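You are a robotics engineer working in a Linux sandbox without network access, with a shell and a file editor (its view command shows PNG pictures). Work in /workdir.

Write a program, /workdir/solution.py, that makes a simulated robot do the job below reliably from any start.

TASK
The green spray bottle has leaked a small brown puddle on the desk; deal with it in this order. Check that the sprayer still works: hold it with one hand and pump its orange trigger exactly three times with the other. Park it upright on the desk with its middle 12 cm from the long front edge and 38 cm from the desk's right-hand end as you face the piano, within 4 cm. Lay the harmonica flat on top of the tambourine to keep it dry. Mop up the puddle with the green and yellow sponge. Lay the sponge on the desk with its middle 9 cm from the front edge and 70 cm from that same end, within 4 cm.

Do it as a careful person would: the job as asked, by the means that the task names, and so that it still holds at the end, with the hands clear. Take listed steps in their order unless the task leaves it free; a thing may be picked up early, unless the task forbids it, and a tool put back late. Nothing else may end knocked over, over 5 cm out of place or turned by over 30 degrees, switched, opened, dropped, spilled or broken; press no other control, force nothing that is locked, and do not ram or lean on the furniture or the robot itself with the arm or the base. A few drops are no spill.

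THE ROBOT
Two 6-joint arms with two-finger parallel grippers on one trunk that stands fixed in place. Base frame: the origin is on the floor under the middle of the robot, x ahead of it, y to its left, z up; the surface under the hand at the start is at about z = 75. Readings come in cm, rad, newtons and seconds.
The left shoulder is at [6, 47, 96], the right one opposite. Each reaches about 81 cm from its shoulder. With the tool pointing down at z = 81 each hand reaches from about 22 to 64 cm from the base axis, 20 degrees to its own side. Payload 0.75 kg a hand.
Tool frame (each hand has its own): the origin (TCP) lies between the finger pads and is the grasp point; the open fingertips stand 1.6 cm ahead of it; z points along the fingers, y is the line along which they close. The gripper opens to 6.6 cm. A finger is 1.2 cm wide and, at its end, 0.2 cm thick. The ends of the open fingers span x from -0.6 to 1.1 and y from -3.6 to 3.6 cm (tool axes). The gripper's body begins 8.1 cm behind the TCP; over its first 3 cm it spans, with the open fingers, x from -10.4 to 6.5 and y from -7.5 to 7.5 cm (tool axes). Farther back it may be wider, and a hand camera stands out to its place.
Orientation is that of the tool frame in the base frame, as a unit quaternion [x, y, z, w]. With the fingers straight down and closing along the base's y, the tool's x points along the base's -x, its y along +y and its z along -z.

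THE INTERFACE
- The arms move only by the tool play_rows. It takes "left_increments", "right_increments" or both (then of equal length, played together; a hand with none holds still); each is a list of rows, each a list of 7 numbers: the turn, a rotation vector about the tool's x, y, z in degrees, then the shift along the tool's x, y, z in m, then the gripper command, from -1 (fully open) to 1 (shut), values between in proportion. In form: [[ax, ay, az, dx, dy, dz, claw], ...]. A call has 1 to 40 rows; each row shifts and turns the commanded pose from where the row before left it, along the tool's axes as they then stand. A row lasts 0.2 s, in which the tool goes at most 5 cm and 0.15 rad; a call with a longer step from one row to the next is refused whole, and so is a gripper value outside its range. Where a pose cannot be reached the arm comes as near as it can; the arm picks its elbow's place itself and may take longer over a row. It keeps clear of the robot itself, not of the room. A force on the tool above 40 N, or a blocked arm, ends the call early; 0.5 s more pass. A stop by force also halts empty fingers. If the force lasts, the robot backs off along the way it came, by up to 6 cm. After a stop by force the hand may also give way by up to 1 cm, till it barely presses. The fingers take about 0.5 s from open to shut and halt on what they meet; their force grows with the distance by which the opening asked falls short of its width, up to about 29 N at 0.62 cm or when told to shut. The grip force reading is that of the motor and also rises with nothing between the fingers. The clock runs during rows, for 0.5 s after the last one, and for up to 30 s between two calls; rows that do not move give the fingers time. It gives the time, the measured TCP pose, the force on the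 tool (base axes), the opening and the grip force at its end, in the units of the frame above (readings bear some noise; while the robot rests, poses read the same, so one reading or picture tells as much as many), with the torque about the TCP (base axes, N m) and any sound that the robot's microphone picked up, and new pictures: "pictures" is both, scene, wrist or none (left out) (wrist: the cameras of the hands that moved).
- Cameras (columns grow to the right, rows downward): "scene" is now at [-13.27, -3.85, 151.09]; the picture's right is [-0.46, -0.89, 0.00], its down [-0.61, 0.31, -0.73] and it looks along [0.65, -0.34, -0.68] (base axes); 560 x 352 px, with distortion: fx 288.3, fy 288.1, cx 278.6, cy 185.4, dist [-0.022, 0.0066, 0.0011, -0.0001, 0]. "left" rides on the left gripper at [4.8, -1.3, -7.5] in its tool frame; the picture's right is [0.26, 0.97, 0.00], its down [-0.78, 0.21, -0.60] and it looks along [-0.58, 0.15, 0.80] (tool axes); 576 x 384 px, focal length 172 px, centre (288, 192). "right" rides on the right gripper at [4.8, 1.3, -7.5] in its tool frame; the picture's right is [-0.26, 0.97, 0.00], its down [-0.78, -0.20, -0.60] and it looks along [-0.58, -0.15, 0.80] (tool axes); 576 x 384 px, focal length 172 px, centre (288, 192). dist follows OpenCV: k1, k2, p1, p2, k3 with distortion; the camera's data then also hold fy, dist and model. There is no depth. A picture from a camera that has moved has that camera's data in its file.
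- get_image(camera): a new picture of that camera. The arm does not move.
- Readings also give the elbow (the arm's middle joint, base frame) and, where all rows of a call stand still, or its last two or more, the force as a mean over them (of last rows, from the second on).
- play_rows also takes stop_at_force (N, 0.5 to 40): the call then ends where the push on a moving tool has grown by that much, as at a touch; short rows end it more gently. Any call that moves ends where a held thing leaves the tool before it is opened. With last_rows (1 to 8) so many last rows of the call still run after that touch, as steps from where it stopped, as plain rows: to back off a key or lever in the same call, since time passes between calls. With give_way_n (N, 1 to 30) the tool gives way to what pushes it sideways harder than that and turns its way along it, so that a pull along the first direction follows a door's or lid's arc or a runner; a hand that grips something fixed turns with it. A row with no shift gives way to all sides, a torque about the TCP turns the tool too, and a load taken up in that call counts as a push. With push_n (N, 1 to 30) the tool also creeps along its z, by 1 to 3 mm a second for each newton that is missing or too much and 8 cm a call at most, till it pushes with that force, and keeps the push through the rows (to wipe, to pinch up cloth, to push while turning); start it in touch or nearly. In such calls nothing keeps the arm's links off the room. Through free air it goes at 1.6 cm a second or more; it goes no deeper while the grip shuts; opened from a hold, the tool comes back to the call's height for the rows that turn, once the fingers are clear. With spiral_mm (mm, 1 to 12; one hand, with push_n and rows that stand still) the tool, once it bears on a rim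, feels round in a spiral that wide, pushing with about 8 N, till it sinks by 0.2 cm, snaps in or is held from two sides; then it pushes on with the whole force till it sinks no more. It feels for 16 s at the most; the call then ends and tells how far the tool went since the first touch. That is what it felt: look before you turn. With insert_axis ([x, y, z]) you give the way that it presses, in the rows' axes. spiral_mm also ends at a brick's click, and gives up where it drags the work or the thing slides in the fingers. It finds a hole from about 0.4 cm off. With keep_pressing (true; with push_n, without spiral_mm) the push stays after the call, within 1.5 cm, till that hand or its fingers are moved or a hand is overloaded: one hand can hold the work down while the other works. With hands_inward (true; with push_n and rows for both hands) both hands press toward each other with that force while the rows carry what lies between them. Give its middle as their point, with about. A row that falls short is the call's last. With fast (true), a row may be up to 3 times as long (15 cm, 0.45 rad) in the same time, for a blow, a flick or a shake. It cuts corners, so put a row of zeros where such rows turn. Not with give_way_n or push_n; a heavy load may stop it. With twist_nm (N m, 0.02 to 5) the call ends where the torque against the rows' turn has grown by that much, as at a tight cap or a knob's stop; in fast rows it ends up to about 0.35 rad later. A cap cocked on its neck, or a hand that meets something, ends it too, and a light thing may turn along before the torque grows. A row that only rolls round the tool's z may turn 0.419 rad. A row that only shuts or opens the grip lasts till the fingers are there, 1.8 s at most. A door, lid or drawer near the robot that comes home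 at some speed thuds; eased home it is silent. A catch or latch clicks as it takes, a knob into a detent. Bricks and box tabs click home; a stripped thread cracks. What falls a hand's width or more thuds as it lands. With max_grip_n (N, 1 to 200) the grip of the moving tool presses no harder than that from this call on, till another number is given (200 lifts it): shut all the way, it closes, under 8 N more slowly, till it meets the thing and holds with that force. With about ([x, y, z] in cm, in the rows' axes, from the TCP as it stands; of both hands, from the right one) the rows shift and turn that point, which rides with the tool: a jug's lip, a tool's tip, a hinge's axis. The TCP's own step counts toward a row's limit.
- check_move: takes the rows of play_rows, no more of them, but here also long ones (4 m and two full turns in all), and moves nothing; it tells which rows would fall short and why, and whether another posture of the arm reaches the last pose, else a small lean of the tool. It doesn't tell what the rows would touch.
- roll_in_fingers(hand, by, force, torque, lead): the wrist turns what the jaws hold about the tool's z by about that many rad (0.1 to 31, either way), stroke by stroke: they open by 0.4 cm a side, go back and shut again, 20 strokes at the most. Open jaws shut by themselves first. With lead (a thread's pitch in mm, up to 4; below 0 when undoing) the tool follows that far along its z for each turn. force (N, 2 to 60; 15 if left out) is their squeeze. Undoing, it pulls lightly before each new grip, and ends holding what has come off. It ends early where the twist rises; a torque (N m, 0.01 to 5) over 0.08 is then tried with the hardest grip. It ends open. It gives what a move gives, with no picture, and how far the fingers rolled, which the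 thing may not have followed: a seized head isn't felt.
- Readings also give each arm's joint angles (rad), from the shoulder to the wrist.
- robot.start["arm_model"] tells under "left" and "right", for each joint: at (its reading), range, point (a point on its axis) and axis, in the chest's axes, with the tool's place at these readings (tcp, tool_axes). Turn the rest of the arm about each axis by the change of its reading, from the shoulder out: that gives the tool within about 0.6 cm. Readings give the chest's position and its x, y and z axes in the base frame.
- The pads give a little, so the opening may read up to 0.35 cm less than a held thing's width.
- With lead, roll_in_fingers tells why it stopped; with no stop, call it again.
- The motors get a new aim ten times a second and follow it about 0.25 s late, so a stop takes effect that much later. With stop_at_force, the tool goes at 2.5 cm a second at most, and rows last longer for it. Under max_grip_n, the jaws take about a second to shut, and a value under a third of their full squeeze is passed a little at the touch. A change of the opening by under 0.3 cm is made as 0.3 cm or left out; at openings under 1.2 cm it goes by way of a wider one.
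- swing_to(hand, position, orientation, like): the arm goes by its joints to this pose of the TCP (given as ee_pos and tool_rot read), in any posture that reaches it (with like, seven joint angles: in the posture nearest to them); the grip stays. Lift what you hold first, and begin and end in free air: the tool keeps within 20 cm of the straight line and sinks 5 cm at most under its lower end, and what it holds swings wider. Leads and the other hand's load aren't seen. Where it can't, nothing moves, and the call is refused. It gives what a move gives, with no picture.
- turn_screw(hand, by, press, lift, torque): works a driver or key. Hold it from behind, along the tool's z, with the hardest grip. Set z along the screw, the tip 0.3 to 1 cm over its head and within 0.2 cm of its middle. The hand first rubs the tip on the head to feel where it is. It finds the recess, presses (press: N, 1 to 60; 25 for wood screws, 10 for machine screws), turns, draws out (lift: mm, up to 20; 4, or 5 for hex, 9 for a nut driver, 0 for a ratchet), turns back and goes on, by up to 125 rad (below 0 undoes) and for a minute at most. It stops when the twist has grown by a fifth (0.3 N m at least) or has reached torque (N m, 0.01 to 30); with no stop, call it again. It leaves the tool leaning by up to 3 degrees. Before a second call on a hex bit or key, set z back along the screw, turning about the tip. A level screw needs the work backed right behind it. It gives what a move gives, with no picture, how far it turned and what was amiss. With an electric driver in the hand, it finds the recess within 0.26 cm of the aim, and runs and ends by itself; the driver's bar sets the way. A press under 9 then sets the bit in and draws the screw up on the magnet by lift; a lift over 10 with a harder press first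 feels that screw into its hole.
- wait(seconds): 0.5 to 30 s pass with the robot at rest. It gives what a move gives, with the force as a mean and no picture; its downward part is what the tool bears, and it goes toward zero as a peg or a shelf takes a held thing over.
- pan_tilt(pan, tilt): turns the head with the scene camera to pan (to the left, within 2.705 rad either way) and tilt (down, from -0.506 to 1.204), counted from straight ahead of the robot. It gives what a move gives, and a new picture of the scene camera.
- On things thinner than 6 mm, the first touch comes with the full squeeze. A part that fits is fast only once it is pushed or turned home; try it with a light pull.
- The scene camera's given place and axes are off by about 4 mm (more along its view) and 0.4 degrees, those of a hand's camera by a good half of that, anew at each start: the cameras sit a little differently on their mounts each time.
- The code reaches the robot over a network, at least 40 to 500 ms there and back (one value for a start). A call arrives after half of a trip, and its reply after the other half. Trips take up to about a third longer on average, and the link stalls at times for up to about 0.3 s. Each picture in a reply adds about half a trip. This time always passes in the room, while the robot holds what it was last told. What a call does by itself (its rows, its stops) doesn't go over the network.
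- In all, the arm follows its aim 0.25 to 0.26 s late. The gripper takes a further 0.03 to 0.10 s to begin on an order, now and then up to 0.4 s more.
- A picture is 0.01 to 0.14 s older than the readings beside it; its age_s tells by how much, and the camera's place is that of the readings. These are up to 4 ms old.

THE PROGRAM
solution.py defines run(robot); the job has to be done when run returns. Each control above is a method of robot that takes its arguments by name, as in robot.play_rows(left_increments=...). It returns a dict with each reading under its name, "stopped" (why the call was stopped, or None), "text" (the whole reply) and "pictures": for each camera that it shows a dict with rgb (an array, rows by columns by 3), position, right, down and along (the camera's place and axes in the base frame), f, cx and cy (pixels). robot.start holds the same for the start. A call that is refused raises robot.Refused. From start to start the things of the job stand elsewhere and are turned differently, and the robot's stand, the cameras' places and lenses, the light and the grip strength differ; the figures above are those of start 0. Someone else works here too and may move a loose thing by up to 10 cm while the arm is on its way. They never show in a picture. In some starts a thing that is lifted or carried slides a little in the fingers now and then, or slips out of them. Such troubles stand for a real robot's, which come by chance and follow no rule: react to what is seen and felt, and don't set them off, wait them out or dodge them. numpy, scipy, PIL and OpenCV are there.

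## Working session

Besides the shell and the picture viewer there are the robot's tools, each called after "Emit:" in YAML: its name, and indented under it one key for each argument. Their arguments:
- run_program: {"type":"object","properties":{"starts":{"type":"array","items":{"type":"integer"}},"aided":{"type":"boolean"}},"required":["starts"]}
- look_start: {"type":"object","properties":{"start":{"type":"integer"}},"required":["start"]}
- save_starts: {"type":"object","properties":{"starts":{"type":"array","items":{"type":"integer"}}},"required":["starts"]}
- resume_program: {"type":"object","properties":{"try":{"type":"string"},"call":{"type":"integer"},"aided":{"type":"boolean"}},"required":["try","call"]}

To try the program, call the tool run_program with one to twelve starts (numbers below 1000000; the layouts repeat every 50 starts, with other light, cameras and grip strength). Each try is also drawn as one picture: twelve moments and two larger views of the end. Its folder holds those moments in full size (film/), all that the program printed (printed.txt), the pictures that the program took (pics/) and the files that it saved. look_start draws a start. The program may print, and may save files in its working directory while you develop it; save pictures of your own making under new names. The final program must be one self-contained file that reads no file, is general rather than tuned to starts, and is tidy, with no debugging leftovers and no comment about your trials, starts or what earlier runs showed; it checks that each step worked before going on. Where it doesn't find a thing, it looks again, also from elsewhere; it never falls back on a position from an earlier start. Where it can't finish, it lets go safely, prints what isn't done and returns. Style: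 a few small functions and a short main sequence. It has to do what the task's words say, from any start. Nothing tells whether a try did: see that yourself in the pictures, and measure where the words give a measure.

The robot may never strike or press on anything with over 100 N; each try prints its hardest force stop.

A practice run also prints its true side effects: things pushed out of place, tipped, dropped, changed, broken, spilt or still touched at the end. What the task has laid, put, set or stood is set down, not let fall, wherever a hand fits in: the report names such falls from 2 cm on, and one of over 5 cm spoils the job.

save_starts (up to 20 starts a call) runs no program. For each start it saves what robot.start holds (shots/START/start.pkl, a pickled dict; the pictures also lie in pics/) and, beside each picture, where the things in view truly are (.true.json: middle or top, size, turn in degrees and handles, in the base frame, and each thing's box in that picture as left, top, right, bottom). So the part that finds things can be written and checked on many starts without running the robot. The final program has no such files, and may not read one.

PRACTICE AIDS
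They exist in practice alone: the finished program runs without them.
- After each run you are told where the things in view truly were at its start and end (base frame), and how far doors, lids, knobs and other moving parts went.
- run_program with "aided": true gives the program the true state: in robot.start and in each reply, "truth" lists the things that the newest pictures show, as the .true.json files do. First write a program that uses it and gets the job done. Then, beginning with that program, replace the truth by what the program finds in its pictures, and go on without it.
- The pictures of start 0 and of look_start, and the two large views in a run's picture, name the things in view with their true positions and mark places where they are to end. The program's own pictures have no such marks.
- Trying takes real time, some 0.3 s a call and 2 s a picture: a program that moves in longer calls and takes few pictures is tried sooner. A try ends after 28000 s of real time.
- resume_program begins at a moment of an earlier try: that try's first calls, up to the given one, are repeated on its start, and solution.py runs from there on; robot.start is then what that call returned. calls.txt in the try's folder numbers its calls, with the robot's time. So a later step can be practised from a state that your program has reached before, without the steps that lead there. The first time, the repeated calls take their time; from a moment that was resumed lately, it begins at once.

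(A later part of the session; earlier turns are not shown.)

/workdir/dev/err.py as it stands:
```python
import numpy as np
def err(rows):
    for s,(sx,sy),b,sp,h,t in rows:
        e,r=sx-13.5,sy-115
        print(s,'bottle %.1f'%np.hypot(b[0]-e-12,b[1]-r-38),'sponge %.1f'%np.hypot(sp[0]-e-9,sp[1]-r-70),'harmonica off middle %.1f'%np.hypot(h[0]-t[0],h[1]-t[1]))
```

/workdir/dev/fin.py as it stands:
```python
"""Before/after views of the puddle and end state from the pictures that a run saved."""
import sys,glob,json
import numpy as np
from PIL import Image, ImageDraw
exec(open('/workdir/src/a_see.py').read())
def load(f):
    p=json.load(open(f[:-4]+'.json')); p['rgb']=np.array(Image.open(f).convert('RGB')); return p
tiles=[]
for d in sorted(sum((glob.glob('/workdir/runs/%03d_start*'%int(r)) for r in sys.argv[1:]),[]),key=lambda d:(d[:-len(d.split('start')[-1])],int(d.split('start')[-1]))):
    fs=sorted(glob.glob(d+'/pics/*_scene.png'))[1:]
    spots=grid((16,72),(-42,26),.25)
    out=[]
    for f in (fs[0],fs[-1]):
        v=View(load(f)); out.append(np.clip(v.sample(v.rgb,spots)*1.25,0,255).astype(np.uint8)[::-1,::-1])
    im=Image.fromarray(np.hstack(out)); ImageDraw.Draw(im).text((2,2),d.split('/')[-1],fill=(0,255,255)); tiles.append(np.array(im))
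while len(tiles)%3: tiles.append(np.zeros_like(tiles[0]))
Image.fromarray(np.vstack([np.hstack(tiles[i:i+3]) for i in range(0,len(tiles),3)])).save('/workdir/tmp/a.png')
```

Emit:
run_program:
  starts: [202,256,310,364,419,473,527,581,636,690,744,798]

```text
start 202: the program ran to its end; ended at 448 s after 206 calls; force stops 0; side effects: none; picture: runs/038_start202/film.png
truly, at the start (base frame, cm): plant mister middle [22.5, -5.5, 86.2], turned -10.0 degrees; plant mister trigger middle [19.4, -4.9, 93.0], turned to -0.0 degrees (shut 0.0, open 20.0); desk front strip top [31.5, 55.0, 75.0], turned -90.0 degrees; harmonica middle [42.0, 5.0, 76.0], turned -90.0 degrees; tambourine middle [55.5, -9.7, 77.4], turned -87.0 degrees; sponge middle [31.6, 25.8, 76.6]; wireless headphones middle [56.0, 17.0, 78.7], turned -90.0 degrees; water jug middle [53.0, -32.0, 82.2], turned 110.0 degrees; yellow memory stick middle [60.5, 30.0, 75.4], turned -90.0 degrees; blue memory stick middle [60.5, 34.0, 75.4], turned -90.0 degrees; lid middle [47.2, -55.8, 96.0], turned -90.0 degrees; b six piano key middle [76.8, 18.6, 83.8], turned to -0.0 degrees (shut 0.0, open 2.0); water bottle middle [47.2, -55.8, 85.6], turned -90.0 degrees; a six piano key middle [76.9, 21.1, 83.8], turned to -0.0 degrees (shut 0.0, open 2.0); g six piano key middle [77.0, 23.6, 83.8], turned to -0.0 degrees (shut 0.0, open 2.0); c seven piano key middle [77.6, 16.4, 83.8], turned to -0.0 degrees (shut 0.0, open 2.0)
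truly, at the end (base frame, cm): plant mister middle [29.6, -24.0, 86.2], turned 60.0 degrees; plant mister trigger middle [28.1, -26.6, 93.0], turned to -0.0 degrees (shut 0.0, open 20.0); desk front strip top [31.5, 55.0, 75.0], turned -90.0 degrees; harmonica middle [54.2, -10.3, 80.9], turned -164.0 degrees; tambourine middle [55.5, -9.7, 77.4], turned -87.0 degrees; sponge middle [26.7, 10.9, 76.6]; water bottle middle [47.2, -55.8, 85.6], turned -90.0 degrees; water jug middle [53.0, -32.0, 82.2], turned 110.0 degrees; mug middle [56.0, 52.0, 79.7], turned -60.0 degrees; wireless headphones middle [56.0, 17.0, 78.7], turned -90.0 degrees; blue memory stick middle [60.5, 34.0, 75.4], turned -90.0 degrees; yellow memory stick middle [60.5, 30.0, 75.4], turned -90.0 degrees
truly, parts that move: plant mister trigger turns from 0 (shut) to 20 (open) degrees: -0 at the start, -0 to 20 on the way, -0 at the end; b six piano key turns from 0 (shut) to 2 (open) degrees: -0 at the start, -0 to -0 on the way, -0 at the end; a six piano key turns from 0 (shut) to 2 (open) degrees: -0 at the start, -0 to -0 on the way, -0 at the end; g six piano key turns from 0 (shut) to 2 (open) degrees: -0 at the start, -0 to -0 on the way, -0 at the end; c seven piano key turns from 0 (shut) to 2 (open) degrees: -0 at the start, -0 to -0 on the way, -0 at the end; f six piano key turns from 0 (shut) to 2 (open) degrees: -0 at the start, -0 to -0 on the way, -0 at the end
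Trying to lay the harmonica on the tambourine: the harmonica is not in the hand.
All done; the trigger clicked 3 times.

start 256: the program ran to its end; ended at 360 s after 191 calls; force stops 0; side effects: none; picture: runs/038_start256/film.png
truly, at the start (base frame, cm): plant mister middle [43.7, -24.5, 86.2], turned -116.0 degrees; plant mister trigger middle [45.0, -21.8, 93.0], turned to -0.0 degrees (shut 0.0, open 20.0); desk front strip top [36.5, 50.0, 75.0], turned -90.0 degrees; harmonica middle [47.0, 0.0, 76.0], turned -90.0 degrees; tambourine middle [60.5, -14.1, 77.4], turned -90.0 degrees; sponge middle [43.2, 20.8, 76.6]; wireless headphones middle [61.0, 12.0, 78.7], turned -90.0 degrees; water jug middle [58.0, -37.0, 82.2], turned 110.0 degrees; yellow memory stick middle [65.5, 25.0, 75.4], turned -90.0 degrees; lid middle [52.2, -60.8, 96.0], turned -90.0 degrees; blue memory stick middle [65.5, 29.0, 75.4], turned -90.0 degrees
truly, at the end (base frame, cm): plant mister middle [34.0, -27.9, 86.2], turned 76.0 degrees; plant mister trigger middle [33.3, -30.9, 93.0], turned to -0.0 degrees (shut 0.0, open 20.0); desk front strip top [36.5, 50.0, 75.0], turned -90.0 degrees; harmonica middle [59.5, -14.3, 80.9], turned -178.0 degrees; tambourine middle [60.5, -14.1, 77.4], turned -90.0 degrees; sponge middle [30.9, 4.3, 76.6]; water jug middle [58.0, -37.0, 82.2], turned 110.0 degrees; water bottle middle [52.2, -60.8, 85.6], turned -90.0 degrees; mug middle [61.0, 47.0, 79.7], turned -60.0 degrees
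truly, parts that move: plant mister trigger turns from 0 (shut) to 20 (open) degrees: -0 at the start, -0 to 20 on the way, -0 at the end; c seven piano key turns from 0 (shut) to 2 (open) degrees: -0 at the start, -0 to -0 on the way, -0 at the end; b six piano key turns from 0 (shut) to 2 (open) degrees: -0 at the start, -0 to -0 on the way, -0 at the end; a six piano key turns from 0 (shut) to 2 (open) degrees: -0 at the start, -0 to -0 on the way, -0 at the end; g six piano key turns from 0 (shut) to 2 (open) degrees: -0 at the start, -0 to -0 on the way, -0 at the end; a sharp six piano key turns from 0 (shut) to 2 (open) degrees: -0 at the start, -0 to -0 on the way, -0 at the end; f six piano key turns from 0 (shut) to 2 (open) degrees: -0 at the start, -0 to -0 on the way, -0 at the end
All done; the trigger clicked 3 times.

start 310: the program ran to its end; ended at 364 s after 195 calls; force stops 1, the hardest at 40 N; side effects: none; picture: runs/038_start310/film.png
truly, at the start (base frame, cm): plant mister middle [32.4, -16.8, 86.2], turned -67.0 degrees; plant mister trigger middle [31.2, -14.0, 93.0], turned to -0.0 degrees (shut 0.0, open 20.0); desk front strip top [31.5, 50.0, 75.0], turned -90.0 degrees; harmonica middle [42.0, 0.0, 76.0], turned -90.0 degrees; tambourine middle [55.5, -14.1, 77.4], turned -90.0 degrees; sponge middle [36.3, 27.9, 76.6]; wireless headphones middle [56.0, 12.0, 78.7], turned -90.0 degrees; yellow memory stick middle [60.5, 25.0, 75.4], turned -90.0 degrees; blue memory stick middle [60.5, 29.0, 75.4], turned -90.0 degrees; water jug middle [53.0, -37.0, 82.2], turned 110.0 degrees
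truly, at the end (base frame, cm): plant mister middle [29.7, -29.5, 86.2], turned 58.0 degrees; plant mister trigger middle [28.1, -32.1, 93.0], turned to -0.0 degrees (shut 0.0, open 20.0); desk front strip top [31.5, 50.0, 75.0], turned -90.0 degrees; harmonica middle [54.2, -14.5, 80.9], turned -167.0 degrees; tambourine middle [55.5, -14.1, 77.4], turned -90.0 degrees; sponge middle [28.1, 3.6, 76.6]; water jug middle [53.0, -37.0, 82.2], turned 110.0 degrees; water bottle middle [47.2, -60.8, 85.6], turned -90.0 degrees; mug middle [56.0, 47.0, 79.7], turned -60.0 degrees; blue memory stick middle [60.5, 29.0, 75.4], turned -90.0 degrees; wireless headphones middle [56.0, 12.0, 78.7], turned -90.0 degrees; yellow memory stick middle [60.5, 25.0, 75.4], turned -90.0 degrees
truly, parts that move: plant mister trigger turns from 0 (shut) to 20 (open) degrees: -0 at the start, -0 to 20 on the way, -0 at the end; c seven piano key turns from 0 (shut) to 2 (open) degrees: -0 at the start, -0 to -0 on the way, -0 at the end; b six piano key turns from 0 (shut) to 2 (open) degrees: -0 at the start, -0 to -0 on the way, -0 at the end; a six piano key turns from 0 (shut) to 2 (open) degrees: -0 at the start, -0 to -0 on the way, -0 at the end; a sharp six piano key turns from 0 (shut) to 2 (open) degrees: -0 at the start, -0 to -0 on the way, -0 at the end; f six piano key turns from 0 (shut) to 2 (open) degrees: -0 at the start, -0 to -0 on the way, -0 at the end; g six piano key turns from 0 (shut) to 2 (open) degrees: -0 at the start, -0 to -0 on the way, -0 at the end; e six piano key turns from 0 (shut) to 2 (open) degrees: -0 at the start, -0 to -0 on the way, -0 at the end
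All done; the trigger clicked 3 times.

start 364: the program ran to its end; ended at 562 s after 257 calls; force stops 0; side effects: none; picture: runs/038_start364/film.png
truly, at the start (base frame, cm): plant mister middle [29.2, -19.1, 86.2], turned 157.0 degrees; plant mister trigger middle [32.0, -20.4, 93.0], turned to -0.0 degrees (shut 0.0, open 20.0); desk front strip top [31.5, 50.0, 75.0], turned -90.0 degrees; harmonica middle [42.0, 0.0, 76.0], turned -90.0 degrees; tambourine middle [56.4, -8.9, 77.4], turned -177.0 degrees; sponge middle [31.7, 16.4, 76.6]; water jug middle [53.0, -37.0, 82.2], turned 110.0 degrees; lid middle [47.2, -60.8, 96.0], turned -90.0 degrees; wireless headphones middle [56.0, 12.0, 78.7], turned -90.0 degrees; water bottle middle [47.2, -60.8, 85.6], turned -90.0 degrees; pencil middle [70.5, -8.5, 75.4], turned -97.0 degrees
truly, at the end (base frame, cm): plant mister middle [30.7, -28.5, 86.2], turned 75.0 degrees; plant mister trigger middle [30.0, -31.4, 93.0], turned to -0.0 degrees (shut 0.0, open 20.0); desk front strip top [31.5, 50.0, 75.0], turned -90.0 degrees; harmonica middle [53.4, -14.5, 80.9], turned -15.0 degrees; tambourine middle [53.5, -14.8, 77.4], turned -177.0 degrees; sponge middle [27.7, 3.6, 76.6]; lid middle [47.2, -60.8, 96.0], turned -90.0 degrees; water jug middle [53.0, -37.0, 82.2], turned 110.0 degrees; water bottle middle [47.2, -60.8, 85.6], turned -90.0 degrees; mug middle [56.0, 47.0, 79.7], turned -60.0 degrees; blue memory stick middle [60.5, 29.0, 75.4], turned -90.0 degrees; wireless headphones middle [56.0, 12.0, 78.7], turned -90.0 degrees; yellow memory stick middle [60.5, 25.0, 75.4], turned -90.0 degrees
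truly, parts that move: plant mister trigger turns from 0 (shut) to 20 (open) degrees: -0 at the start, -0 to 20 on the way, -0 at the end; b six piano key turns from 0 (shut) to 2 (open) degrees: -0 at the start, -0 to -0 on the way, -0 at the end; c seven piano key turns from 0 (shut) to 2 (open) degrees: -0 at the start, -0 to -0 on the way, -0 at the end; a six piano key turns from 0 (shut) to 2 (open) degrees: -0 at the start, -0 to -0 on the way, -0 at the end; g six piano key turns from 0 (shut) to 2 (open) degrees: -0 at the start, -0 to -0 on the way, -0 at the end; f six piano key turns from 0 (shut) to 2 (open) degrees: -0 at the start, -0 to -0 on the way, -0 at the end; a sharp six piano key turns from 0 (shut) to 2 (open) degrees: -0 at the start, -0 to -0 on the way, -0 at the end
Trying to lay the harmonica on the tambourine: the tambourine has moved.
All done; the trigger clicked 3 times.

start 419: the program ran to its end; ended at 418 s after 226 calls; force stops 0; side effects: none; picture: runs/038_start419/film.png
truly, at the start (base frame, cm): plant mister middle [32.6, -16.1, 86.2], turned 99.0 degrees; plant mister trigger middle [33.1, -19.2, 93.0], turned to -0.0 degrees (shut 0.0, open 20.0); desk front strip top [31.5, 50.0, 75.0], turned -90.0 degrees; harmonica middle [42.0, 0.0, 76.0], turned -90.0 degrees; tambourine middle [55.5, -14.1, 77.4], turned -90.0 degrees; sponge middle [31.6, 13.3, 76.6]; wireless headphones middle [56.0, 12.0, 78.7], turned -90.0 degrees; water jug middle [53.0, -37.0, 82.2], turned 110.0 degrees; yellow memory stick middle [60.5, 25.0, 75.4], turned -90.0 degrees; blue memory stick middle [60.5, 29.0, 75.4], turned -90.0 degrees
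truly, at the end (base frame, cm): plant mister middle [29.9, -28.3, 86.2], turned 75.0 degrees; plant mister trigger middle [29.1, -31.3, 93.0], turned to -0.0 degrees (shut 0.0, open 20.0); desk front strip top [31.5, 50.0, 75.0], turned -90.0 degrees; harmonica middle [53.9, -14.4, 80.9], turned -164.0 degrees; tambourine middle [55.5, -14.1, 77.4], turned -90.0 degrees; sponge middle [28.7, 3.3, 76.6]; water jug middle [53.0, -37.0, 82.2], turned 110.0 degrees; water bottle middle [47.2, -60.8, 85.6], turned -90.0 degrees; mug middle [56.0, 47.0, 79.7], turned -60.0 degrees; blue memory stick middle [60.5, 29.0, 75.4], turned -90.0 degrees; wireless headphones middle [56.0, 12.0, 78.7], turned -90.0 degrees; yellow memory stick middle [60.5, 25.0, 75.4], turned -90.0 degrees
truly, parts that move: plant mister trigger turns from 0 (shut) to 20 (open) degrees: -0 at the start, -0 to 20 on the way, -0 at the end; c seven piano key turns from 0 (shut) to 2 (open) degrees: -0 at the start, -0 to -0 on the way, -0 at the end; b six piano key turns from 0 (shut) to 2 (open) degrees: -0 at the start, -0 to -0 on the way, -0 at the end; a six piano key turns from 0 (shut) to 2 (open) degrees: -0 at the start, -0 to -0 on the way, -0 at the end; a sharp six piano key turns from 0 (shut) to 2 (open) degrees: -0 at the start, -0 to -0 on the way, -0 at the end; g six piano key turns from 0 (shut) to 2 (open) degrees: -0 at the start, -0 to -0 on the way, -0 at the end; f six piano key turns from 0 (shut) to 2 (open) degrees: -0 at the start, -0 to -0 on the way, -0 at the end
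All done; the trigger clicked 3 times.

start 473: the program ran to its end; ended at 431 s after 207 calls; force stops 0; side effects: none; picture: runs/038_start473/film.png
truly, at the start (base frame, cm): plant mister middle [24.0, -15.1, 86.2], turned -161.0 degrees; plant mister trigger middle [26.9, -14.1, 93.0], turned to -0.0 degrees (shut 0.0, open 20.0); desk front strip top [31.5, 50.0, 75.0], turned -90.0 degrees; harmonica middle [42.0, 0.0, 76.0], turned -90.0 degrees; tambourine middle [55.5, -14.1, 77.4], turned -90.0 degrees; sponge middle [29.2, 16.9, 76.6]; wireless headphones middle [56.0, 12.0, 78.7], turned -90.0 degrees; water jug middle [53.0, -37.0, 82.2], turned 110.0 degrees; yellow memory stick middle [60.5, 25.0, 75.4], turned -90.0 degrees; lid middle [47.2, -60.8, 96.0], turned -90.0 degrees; blue memory stick middle [60.5, 29.0, 75.4], turned -90.0 degrees
truly, at the end (base frame, cm): plant mister middle [30.4, -27.5, 86.2], turned 76.0 degrees; plant mister trigger middle [29.6, -30.5, 93.0], turned to -0.0 degrees (shut 0.0, open 20.0); desk front strip top [31.5, 50.0, 75.0], turned -90.0 degrees; harmonica middle [54.1, -14.5, 80.9], turned -165.0 degrees; tambourine middle [55.5, -14.1, 77.4], turned -90.0 degrees; sponge middle [27.8, 8.4, 76.6]; water jug middle [53.0, -37.0, 82.2], turned 110.0 degrees; water bottle middle [47.2, -60.8, 85.6], turned -90.0 degrees; mug middle [56.0, 47.0, 79.7], turned -60.0 degrees; blue memory stick middle [60.5, 29.0, 75.4], turned -90.0 degrees; wireless headphones middle [56.0, 12.0, 78.7], turned -90.0 degrees; yellow memory stick middle [60.5, 25.0, 75.4], turned -90.0 degrees
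truly, parts that move: plant mister trigger turns from 0 (shut) to 20 (open) degrees: -0 at the start, -0 to 20 on the way, -0 at the end; c seven piano key turns from 0 (shut) to 2 (open) degrees: -0 at the start, -0 to -0 on the way, -0 at the end; b six piano key turns from 0 (shut) to 2 (open) degrees: -0 at the start, -0 to -0 on the way, -0 at the end; a six piano key turns from 0 (shut) to 2 (open) degrees: -0 at the start, -0 to -0 on the way, -0 at the end; a sharp six piano key turns from 0 (shut) to 2 (open) degrees: -0 at the start, -0 to -0 on the way, -0 at the end
Trying to lay the harmonica on the tambourine: the harmonica is not in the hand.
All done; the trigger clicked 3 times.

start 527: the program ran to its end; ended at 397 s after 209 calls; force stops 0; side effects: none; picture: runs/038_start527/film.png
truly, at the start (base frame, cm): plant mister middle [37.9, -12.0, 86.2], turned 110.0 degrees; plant mister trigger middle [39.0, -14.9, 93.0], turned to -0.0 degrees (shut 0.0, open 20.0); desk front strip top [31.5, 50.0, 75.0], turned -90.0 degrees; harmonica middle [42.0, 0.0, 76.0], turned -90.0 degrees; tambourine middle [56.4, -12.6, 77.4], turned -91.0 degrees; sponge middle [35.2, 17.9, 76.6]; wireless headphones middle [56.0, 12.0, 78.7], turned -90.0 degrees; yellow memory stick middle [60.5, 25.0, 75.4], turned -90.0 degrees; water jug middle [53.0, -37.0, 82.2], turned 110.0 degrees; blue memory stick middle [60.5, 29.0, 75.4], turned -90.0 degrees
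truly, at the end (base frame, cm): plant mister middle [30.4, -27.7, 86.2], turned 74.0 degrees; plant mister trigger middle [29.5, -30.7, 93.0], turned to -0.0 degrees (shut 0.0, open 20.0); desk front strip top [31.5, 50.0, 75.0], turned -90.0 degrees; harmonica middle [58.3, -8.9, 80.9], turned -150.0 degrees; tambourine middle [59.7, -7.8, 77.4], turned -78.0 degrees; sponge middle [26.3, 5.1, 76.6]; lid middle [47.2, -60.8, 96.0], turned -90.0 degrees; water jug middle [53.0, -37.0, 82.2], turned 110.0 degrees; water bottle middle [47.2, -60.8, 85.6], turned -90.0 degrees; mug middle [56.0, 47.0, 79.7], turned -60.0 degrees; blue memory stick middle [60.5, 29.0, 75.4], turned -90.0 degrees; wireless headphones middle [56.0, 12.0, 78.7], turned -90.0 degrees; yellow memory stick middle [60.5, 25.0, 75.4], turned -90.0 degrees
truly, parts that move: plant mister trigger turns from 0 (shut) to 20 (open) degrees: -0 at the start, -0 to 20 on the way, -0 at the end; c seven piano key turns from 0 (shut) to 2 (open) degrees: -0 at the start, -0 to -0 on the way, -0 at the end; b six piano key turns from 0 (shut) to 2 (open) degrees: -0 at the start, -0 to -0 on the way, -0 at the end; a six piano key turns from 0 (shut) to 2 (open) degrees: -0 at the start, -0 to -0 on the way, -0 at the end; g six piano key turns from 0 (shut) to 2 (open) degrees: -0 at the start, -0 to -0 on the way, -0 at the end; a sharp six piano key turns from 0 (shut) to 2 (open) degrees: -0 at the start, -0 to -0 on the way, -0 at the end; g sharp six piano key turns from 0 (shut) to 2 (open) degrees: -0 at the start, -0 to -0 on the way, -0 at the end; f six piano key turns from 0 (shut) to 2 (open) degrees: -0 at the start, -0 to -0 on the way, -0 at the end
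Trying to lay the harmonica on the tambourine: the harmonica is not in the hand.
All done; the trigger clicked 3 times.

start 581: the program ran to its end; ended at 382 s after 196 calls; force stops 0; side effects: none; picture: runs/038_start581/film.png
truly, at the start (base frame, cm): plant mister middle [36.2, -23.0, 86.2], turned -166.0 degrees; plant mister trigger middle [39.2, -22.3, 93.0], turned to -0.0 degrees (shut 0.0, open 20.0); desk front strip top [36.5, 45.0, 75.0], turned -90.0 degrees; harmonica middle [47.0, -5.0, 76.0], turned -90.0 degrees; tambourine middle [60.5, -19.1, 77.4], turned -90.0 degrees; sponge middle [29.8, 6.0, 76.6]; wireless headphones middle [61.0, 7.0, 78.7], turned -90.0 degrees; yellow memory stick middle [65.5, 20.0, 75.4], turned -90.0 degrees; water jug middle [58.0, -42.0, 82.2], turned 110.0 degrees; blue memory stick middle [65.5, 24.0, 75.4], turned -90.0 degrees
truly, at the end (base frame, cm): plant mister middle [33.7, -32.6, 86.2], turned 76.0 degrees; plant mister trigger middle [32.9, -35.5, 93.0], turned to -0.0 degrees (shut 0.0, open 20.0); desk front strip top [36.5, 45.0, 75.0], turned -90.0 degrees; harmonica middle [59.1, -19.4, 80.9], turned -178.0 degrees; tambourine middle [60.5, -19.1, 77.4], turned -90.0 degrees; sponge middle [31.6, 0.5, 76.6]; water jug middle [58.0, -42.0, 82.2], turned 110.0 degrees; water bottle middle [52.2, -65.8, 85.6], turned -90.0 degrees; mug middle [61.0, 42.0, 79.7], turned -60.0 degrees
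truly, parts that move: plant mister trigger turns from 0 (shut) to 20 (open) degrees: -0 at the start, -0 to 20 on the way, -0 at the end; c seven piano key turns from 0 (shut) to 2 (open) degrees: -0 at the start, -0 to -0 on the way, -0 at the end; b six piano key turns from 0 (shut) to 2 (open) degrees: -0 at the start, -0 to -0 on the way, -0 at the end; a six piano key turns from 0 (shut) to 2 (open) degrees: -0 at the start, -0 to -0 on the way, -0 at the end; g six piano key turns from 0 (shut) to 2 (open) degrees: -0 at the start, -0 to -0 on the way, -0 at the end; a sharp six piano key turns from 0 (shut) to 2 (open) degrees: -0 at the start, -0 to -0 on the way, -0 at the end; f six piano key turns from 0 (shut) to 2 (open) degrees: -0 at the start, -0 to -0 on the way, -0 at the end; e six piano key turns from 0 (shut) to 2 (open) degrees: -0 at the start, -0 to -0 on the way, -0 at the end
All done; the trigger clicked 3 times.

start 636: the program ran to its end; ended at 378 s after 188 calls; force stops 0; side effects: none; picture: runs/038_start636/film.png
truly, at the start (base frame, cm): plant mister middle [28.0, -13.6, 86.2], turned 104.0 degrees; plant mister trigger middle [28.7, -16.6, 93.0], turned to -0.0 degrees (shut 0.0, open 20.0); desk front strip top [31.5, 55.0, 75.0], turned -90.0 degrees; harmonica middle [38.7, -8.0, 76.0], turned -154.0 degrees; tambourine middle [55.5, -9.1, 77.4], turned -90.0 degrees; sponge middle [27.7, 20.6, 76.6]; wireless headphones middle [56.0, 17.0, 78.7], turned -90.0 degrees; water jug middle [53.0, -32.0, 82.2], turned 110.0 degrees; yellow memory stick middle [60.5, 30.0, 75.4], turned -90.0 degrees
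truly, at the end (base frame, cm): plant mister middle [30.4, -23.6, 86.2], turned 75.0 degrees; plant mister trigger middle [29.6, -26.6, 93.0], turned to -0.0 degrees (shut 0.0, open 20.0); desk front strip top [31.5, 55.0, 75.0], turned -90.0 degrees; harmonica middle [54.6, -9.8, 80.9], turned -168.0 degrees; tambourine middle [55.5, -9.1, 77.4], turned -90.0 degrees; sponge middle [27.7, 9.6, 76.6]; water bottle middle [47.2, -55.8, 85.6], turned -90.0 degrees; water jug middle [53.0, -32.0, 82.2], turned 110.0 degrees; wireless headphones middle [56.0, 17.0, 78.7], turned -90.0 degrees; mug middle [56.0, 52.0, 79.7], turned -60.0 degrees; blue memory stick middle [60.5, 34.0, 75.4], turned -90.0 degrees; yellow memory stick middle [60.5, 30.0, 75.4], turned -90.0 degrees
truly, parts that move: plant mister trigger turns from 0 (shut) to 20 (open) degrees: -0 at the start, -0 to 20 on the way, -0 at the end; c seven piano key turns from 0 (shut) to 2 (open) degrees: -0 at the start, -0 to -0 on the way, -0 at the end; b six piano key turns from 0 (shut) to 2 (open) degrees: -0 at the start, -0 to -0 on the way, -0 at the end; a six piano key turns from 0 (shut) to 2 (open) degrees: -0 at the start, -0 to -0 on the way, -0 at the end; a sharp six piano key turns from 0 (shut) to 2 (open) degrees: -0 at the start, -0 to -0 on the way, -0 at the end
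All done; the trigger clicked 3 times.

start 690: the program ran to its end; ended at 469 s after 241 calls; force stops 0; side effects: none; picture: runs/038_start690/film.png
truly, at the start (base frame, cm): plant mister middle [34.0, -13.9, 86.2], turned -12.0 degrees; plant mister trigger middle [31.0, -13.3, 93.0], turned to -0.0 degrees (shut 0.0, open 20.0); desk front strip top [31.5, 55.0, 75.0], turned -90.0 degrees; harmonica middle [42.0, 5.0, 76.0], turned -90.0 degrees; tambourine middle [55.8, -7.2, 77.4], turned -90.0 degrees; sponge middle [28.9, 16.2, 76.6]; water jug middle [53.0, -32.0, 82.2], turned 110.0 degrees; wireless headphones middle [56.0, 17.0, 78.7], turned -90.0 degrees; lid middle [47.2, -55.8, 96.0], turned -90.0 degrees
truly, at the end (base frame, cm): plant mister middle [30.6, -22.6, 86.2], turned 59.0 degrees; plant mister trigger middle [29.1, -25.2, 93.0], turned to -0.0 degrees (shut 0.0, open 20.0); desk front strip top [31.5, 55.0, 75.0], turned -90.0 degrees; harmonica middle [54.8, -7.9, 80.9], turned -164.0 degrees; tambourine middle [55.8, -7.2, 77.4], turned -90.0 degrees; sponge middle [27.7, 9.6, 76.6]; water bottle middle [47.2, -55.8, 85.6], turned -90.0 degrees; water jug middle [53.0, -32.0, 82.2], turned 110.0 degrees; wireless headphones middle [56.0, 17.0, 78.7], turned -90.0 degrees; mug middle [56.0, 52.0, 79.7], turned -60.0 degrees; blue memory stick middle [60.5, 34.0, 75.4], turned -90.0 degrees; yellow memory stick middle [60.5, 30.0, 75.4], turned -90.0 degrees
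truly, parts that move: plant mister trigger turns from 0 (shut) to 20 (open) degrees: -0 at the start, -0 to 20 on the way, -0 at the end; c seven piano key turns from 0 (shut) to 2 (open) degrees: -0 at the start, -0 to -0 on the way, -0 at the end; b six piano key turns from 0 (shut) to 2 (open) degrees: -0 at the start, -0 to -0 on the way, -0 at the end; a six piano key turns from 0 (shut) to 2 (open) degrees: -0 at the start, -0 to -0 on the way, -0 at the end; a sharp six piano key turns from 0 (shut) to 2 (open) degrees: -0 at the start, -0 to -0 on the way, -0 at the end; g six piano key turns from 0 (shut) to 2 (open) degrees: -0 at the start, -0 to -0 on the way, -0 at the end; f six piano key turns from 0 (shut) to 2 (open) degrees: -0 at the start, -0 to -0 on the way, -0 at the end
Trying to lay the harmonica on the tambourine: the harmonica is not in the hand.
All done; the trigger clicked 3 times.

start 744: the program ran to its end; ended at 354 s after 178 calls; force stops 0; side effects: none; picture: runs/038_start744/film.png
truly, at the start (base frame, cm): plant mister middle [28.1, -11.9, 86.2], turned -50.0 degrees; plant mister trigger middle [26.1, -9.6, 93.0], turned to -0.0 degrees (shut 0.0, open 20.0); desk front strip top [31.5, 50.0, 75.0], turned -90.0 degrees; harmonica middle [43.0, 2.8, 76.0], turned -94.0 degrees; tambourine middle [55.5, -14.0, 77.4], turned -90.0 degrees; sponge middle [34.3, 25.8, 76.6]; wireless headphones middle [56.0, 12.0, 78.7], turned -90.0 degrees; water jug middle [53.0, -37.0, 82.2], turned 110.0 degrees
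truly, at the end (base frame, cm): plant mister middle [29.9, -29.3, 86.2], turned 60.0 degrees; plant mister trigger middle [28.4, -32.0, 93.0], turned to -0.0 degrees (shut 0.0, open 20.0); desk front strip top [31.5, 50.0, 75.0], turned -90.0 degrees; harmonica middle [53.9, -14.0, 80.9], turned -180.0 degrees; tambourine middle [55.5, -14.0, 77.4], turned -90.0 degrees; sponge middle [27.9, 4.6, 76.6]; water jug middle [53.0, -37.0, 82.2], turned 110.0 degrees; water bottle middle [47.2, -60.8, 85.6], turned -90.0 degrees; mug middle [56.0, 47.0, 79.7], turned -60.0 degrees; blue memory stick middle [60.5, 29.0, 75.4], turned -90.0 degrees; wireless headphones middle [56.0, 12.0, 78.7], turned -90.0 degrees; yellow memory stick middle [60.5, 25.0, 75.4], turned -90.0 degrees
truly, parts that move: plant mister trigger turns from 0 (shut) to 20 (open) degrees: -0 at the start, -0 to 20 on the way, -0 at the end; b six piano key turns from 0 (shut) to 2 (open) degrees: -0 at the start, -0 to -0 on the way, -0 at the end; c seven piano key turns from 0 (shut) to 2 (open) degrees: -0 at the start, -0 to -0 on the way, -0 at the end; a six piano key turns from 0 (shut) to 2 (open) degrees: -0 at the start, -0 to -0 on the way, -0 at the end; g six piano key turns from 0 (shut) to 2 (open) degrees: -0 at the start, -0 to -0 on the way, -0 at the end; a sharp six piano key turns from 0 (shut) to 2 (open) degrees: -0 at the start, -0 to -0 on the way, -0 at the end; d six piano key turns from 0 (shut) to 2 (open) degrees: -0 at the start, -0 to -0 on the way, -0 at the end; e six piano key turns from 0 (shut) to 2 (open) degrees: -0 at the start, -0 to -0 on the way, -0 at the end
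All done; the trigger clicked 3 times.

start 798: the program ran to its end; ended at 486 s after 255 calls; force stops 0; side effects: none; picture: runs/038_start798/film.png
truly, at the start (base frame, cm): plant mister middle [27.9, -9.1, 86.2], turned -3.0 degrees; plant mister trigger middle [24.8, -8.9, 93.0], turned to -0.0 degrees (shut 0.0, open 20.0); desk front strip top [36.5, 55.0, 75.0], turned -90.0 degrees; harmonica middle [46.6, -3.2, 76.0], turned 84.0 degrees; tambourine middle [60.5, -9.0, 77.4], turned -90.0 degrees; sponge middle [34.5, 16.8, 76.6]; wireless headphones middle [61.0, 17.0, 78.7], turned -90.0 degrees; water jug middle [58.0, -32.0, 82.2], turned 110.0 degrees
truly, at the end (base frame, cm): plant mister middle [34.6, -22.0, 86.2], turned 60.0 degrees; plant mister trigger middle [33.1, -24.6, 93.0], turned to -0.0 degrees (shut 0.0, open 20.0); desk front strip top [36.5, 55.0, 75.0], turned -90.0 degrees; harmonica middle [59.8, -9.1, 80.9], turned 165.0 degrees; tambourine middle [60.5, -9.0, 77.4], turned -90.0 degrees; sponge middle [31.9, 10.9, 76.6]; water bottle middle [52.2, -55.8, 85.6], turned -90.0 degrees; water jug middle [58.0, -32.0, 82.2], turned 110.0 degrees; mug middle [61.0, 52.0, 79.7], turned -60.0 degrees; wireless headphones middle [61.0, 17.0, 78.7], turned -90.0 degrees; blue memory stick middle [65.5, 34.0, 75.4], turned -90.0 degrees
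truly, parts that move: plant mister trigger turns from 0 (shut) to 20 (open) degrees: -0 at the start, -0 to 20 on the way, -0 at the end; c seven piano key turns from 0 (shut) to 2 (open) degrees: -0 at the start, -0 to -0 on the way, -0 at the end; b six piano key turns from 0 (shut) to 2 (open) degrees: -0 at the start, -0 to -0 on the way, -0 at the end; a six piano key turns from 0 (shut) to 2 (open) degrees: -0 at the start, -0 to -0 on the way, -0 at the end; a sharp six piano key turns from 0 (shut) to 2 (open) degrees: -0 at the start, -0 to -0 on the way, -0 at the end; g six piano key turns from 0 (shut) to 2 (open) degrees: -0 at the start, -0 to -0 on the way, -0 at the end
Trying to pump the sprayer three times: the spray bottle is not in the hand.
Trying to lay the harmonica on the tambourine: the harmonica has moved.
All done; the trigger clicked 3 times.
```

```bash
cd /workdir && md5sum solution.py && python - <<'E'
import sys; sys.path.insert(0,'dev')
from err import err
err([(202,(31.5,55),(29.6,-24.0),(26.7,10.9),(54.2,-10.3),(55.5,-9.7)),
(256,(36.5,50),(34.0,-27.9),(30.9,4.3),(59.5,-14.3),(60.5,-14.1)),
(310,(31.5,50),(29.7,-29.5),(28.1,3.6),(54.2,-14.5),(55.5,-14.1)),
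(364,(31.5,50),(30.7,-28.5),(27.7,3.6),(53.4,-14.5),(53.5,-14.8)),
(419,(31.5,50),(29.9,-28.3),(28.7,3.3),(53.9,-14.4),(55.5,-14.1)),
(473,(31.5,50),(30.4,-27.5),(27.8,8.4),(54.1,-14.5),(55.5,-14.1)),
(527,(31.5,50),(30.4,-27.7),(26.3,5.1),(58.3,-8.9),(59.7,-7.8)),
(581,(36.5,45),(33.7,-32.6),(31.6,0.5),(59.1,-19.4),(60.5,-19.1)),
(636,(31.5,55),(30.4,-23.6),(27.7,9.6),(54.6,-9.8),(55.5,-9.1)),
(690,(31.5,55),(30.6,-22.6),(27.7,9.6),(54.8,-7.9),(55.8,-7.2)),
(744,(31.5,50),(29.9,-29.3),(27.9,4.6),(53.9,-14.0),(55.5,-14.0)),
(798,(36.5,55),(34.6,-22.0),(31.9,10.9),(59.8,-9.1),(60.5,-9.0))])
E
python dev/drops.py 38 && cp tmp/a.png tmp/b.png && python dev/fin.py 038
for s in 473 527 364 310; do echo $s; ls runs/038_start$s/pics | grep png | tr '\n' ' '; echo; done; grep -v "play_rows$\|get_image$\|pan_tilt$" runs/038_start310/calls.txt
```

```text
741808f14fd966ffb02e8a94cd3a825e  solution.py
202 bottle 2.0 sponge 0.9 harmonica off middle 1.4
256 bottle 1.3 sponge 1.3 harmonica off middle 1.0
310 bottle 2.5 sponge 1.8 harmonica off middle 1.4
364 bottle 1.7 sponge 1.6 harmonica off middle 0.3
419 bottle 1.3 sponge 2.4 harmonica off middle 1.6
473 bottle 0.6 sponge 3.5 harmonica off middle 1.5
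527 bottle 0.8 sponge 0.7 harmonica off middle 1.8
581 bottle 1.4 sponge 0.6 harmonica off middle 1.4
636 bottle 1.6 sponge 0.8 harmonica off middle 1.1
690 bottle 0.8 sponge 0.8 harmonica off middle 1.2
744 bottle 2.3 sponge 1.0 harmonica off middle 1.6
798 bottle 0.4 sponge 0.9 harmonica off middle 0.7
473
000_left.png 000_right.png 000_scene.png 006_scene.png 007_left.png 008_right.png 010_scene.png 011_scene.png 014_right.png 016_right.png 018_right.png 037_left.png 038_left.png 041_left.png 043_left.png 047_left.png 092_scene.png 093_scene.png 096_right.png 099_right.png 101_right.png 117_scene.png 120_right.png 123_right.png 126_right.png 139_right.png 158_scene.png 159_scene.png 161_left.png 164_left.png 166_left.png 221_scene.png 238_scene.png 239_scene.png 240_scene.png 
527
000_left.png 000_right.png 000_scene.png 006_scene.png 007_left.png 008_right.png 009_scene.png 010_scene.png 014_right.png 016_right.png 018_right.png 039_left.png 040_left.png 044_left.png 049_left.png 060_left.png 104_scene.png 105_scene.png 108_right.png 111_right.png 114_right.png 129_scene.png 132_right.png 135_right.png 138_right.png 150_right.png 165_scene.png 166_scene.png 168_left.png 170_left.png 173_left.png 222_scene.png 239_scene.png 240_scene.png 241_scene.png 
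364
000_left.png 000_right.png 000_scene.png 006_scene.png 007_left.png 008_right.png 010_scene.png 011_scene.png 014_right.png 016_right.png 018_right.png 037_left.png 038_left.png 042_left.png 046_left.png 048_left.png 094_scene.png 095_scene.png 099_left.png 102_left.png 104_left.png 137_scene.png 139_right.png 143_right.png 145_right.png 157_right.png 180_scene.png 182_right.png 186_right.png 188_right.png 199_right.png 213_scene.png 214_scene.png 217_left.png 219_left.png 221_left.png 275_scene.png 292_scene.png 293_scene.png 294_scene.png 
310
000_left.png 000_right.png 000_scene.png 006_scene.png 007_left.png 008_right.png 009_scene.png 010_scene.png 014_right.png 016_right.png 018_right.png 037_left.png 038_left.png 041_left.png 044_left.png 047_left.png 085_scene.png 086_scene.png 089_right.png 092_right.png 094_right.png 104_right.png 121_scene.png 122_scene.png 126_left.png 128_left.png 130_left.png 207_scene.png 223_scene.png 224_scene.png 225_scene.png 
192 352.9 s swing_to
```

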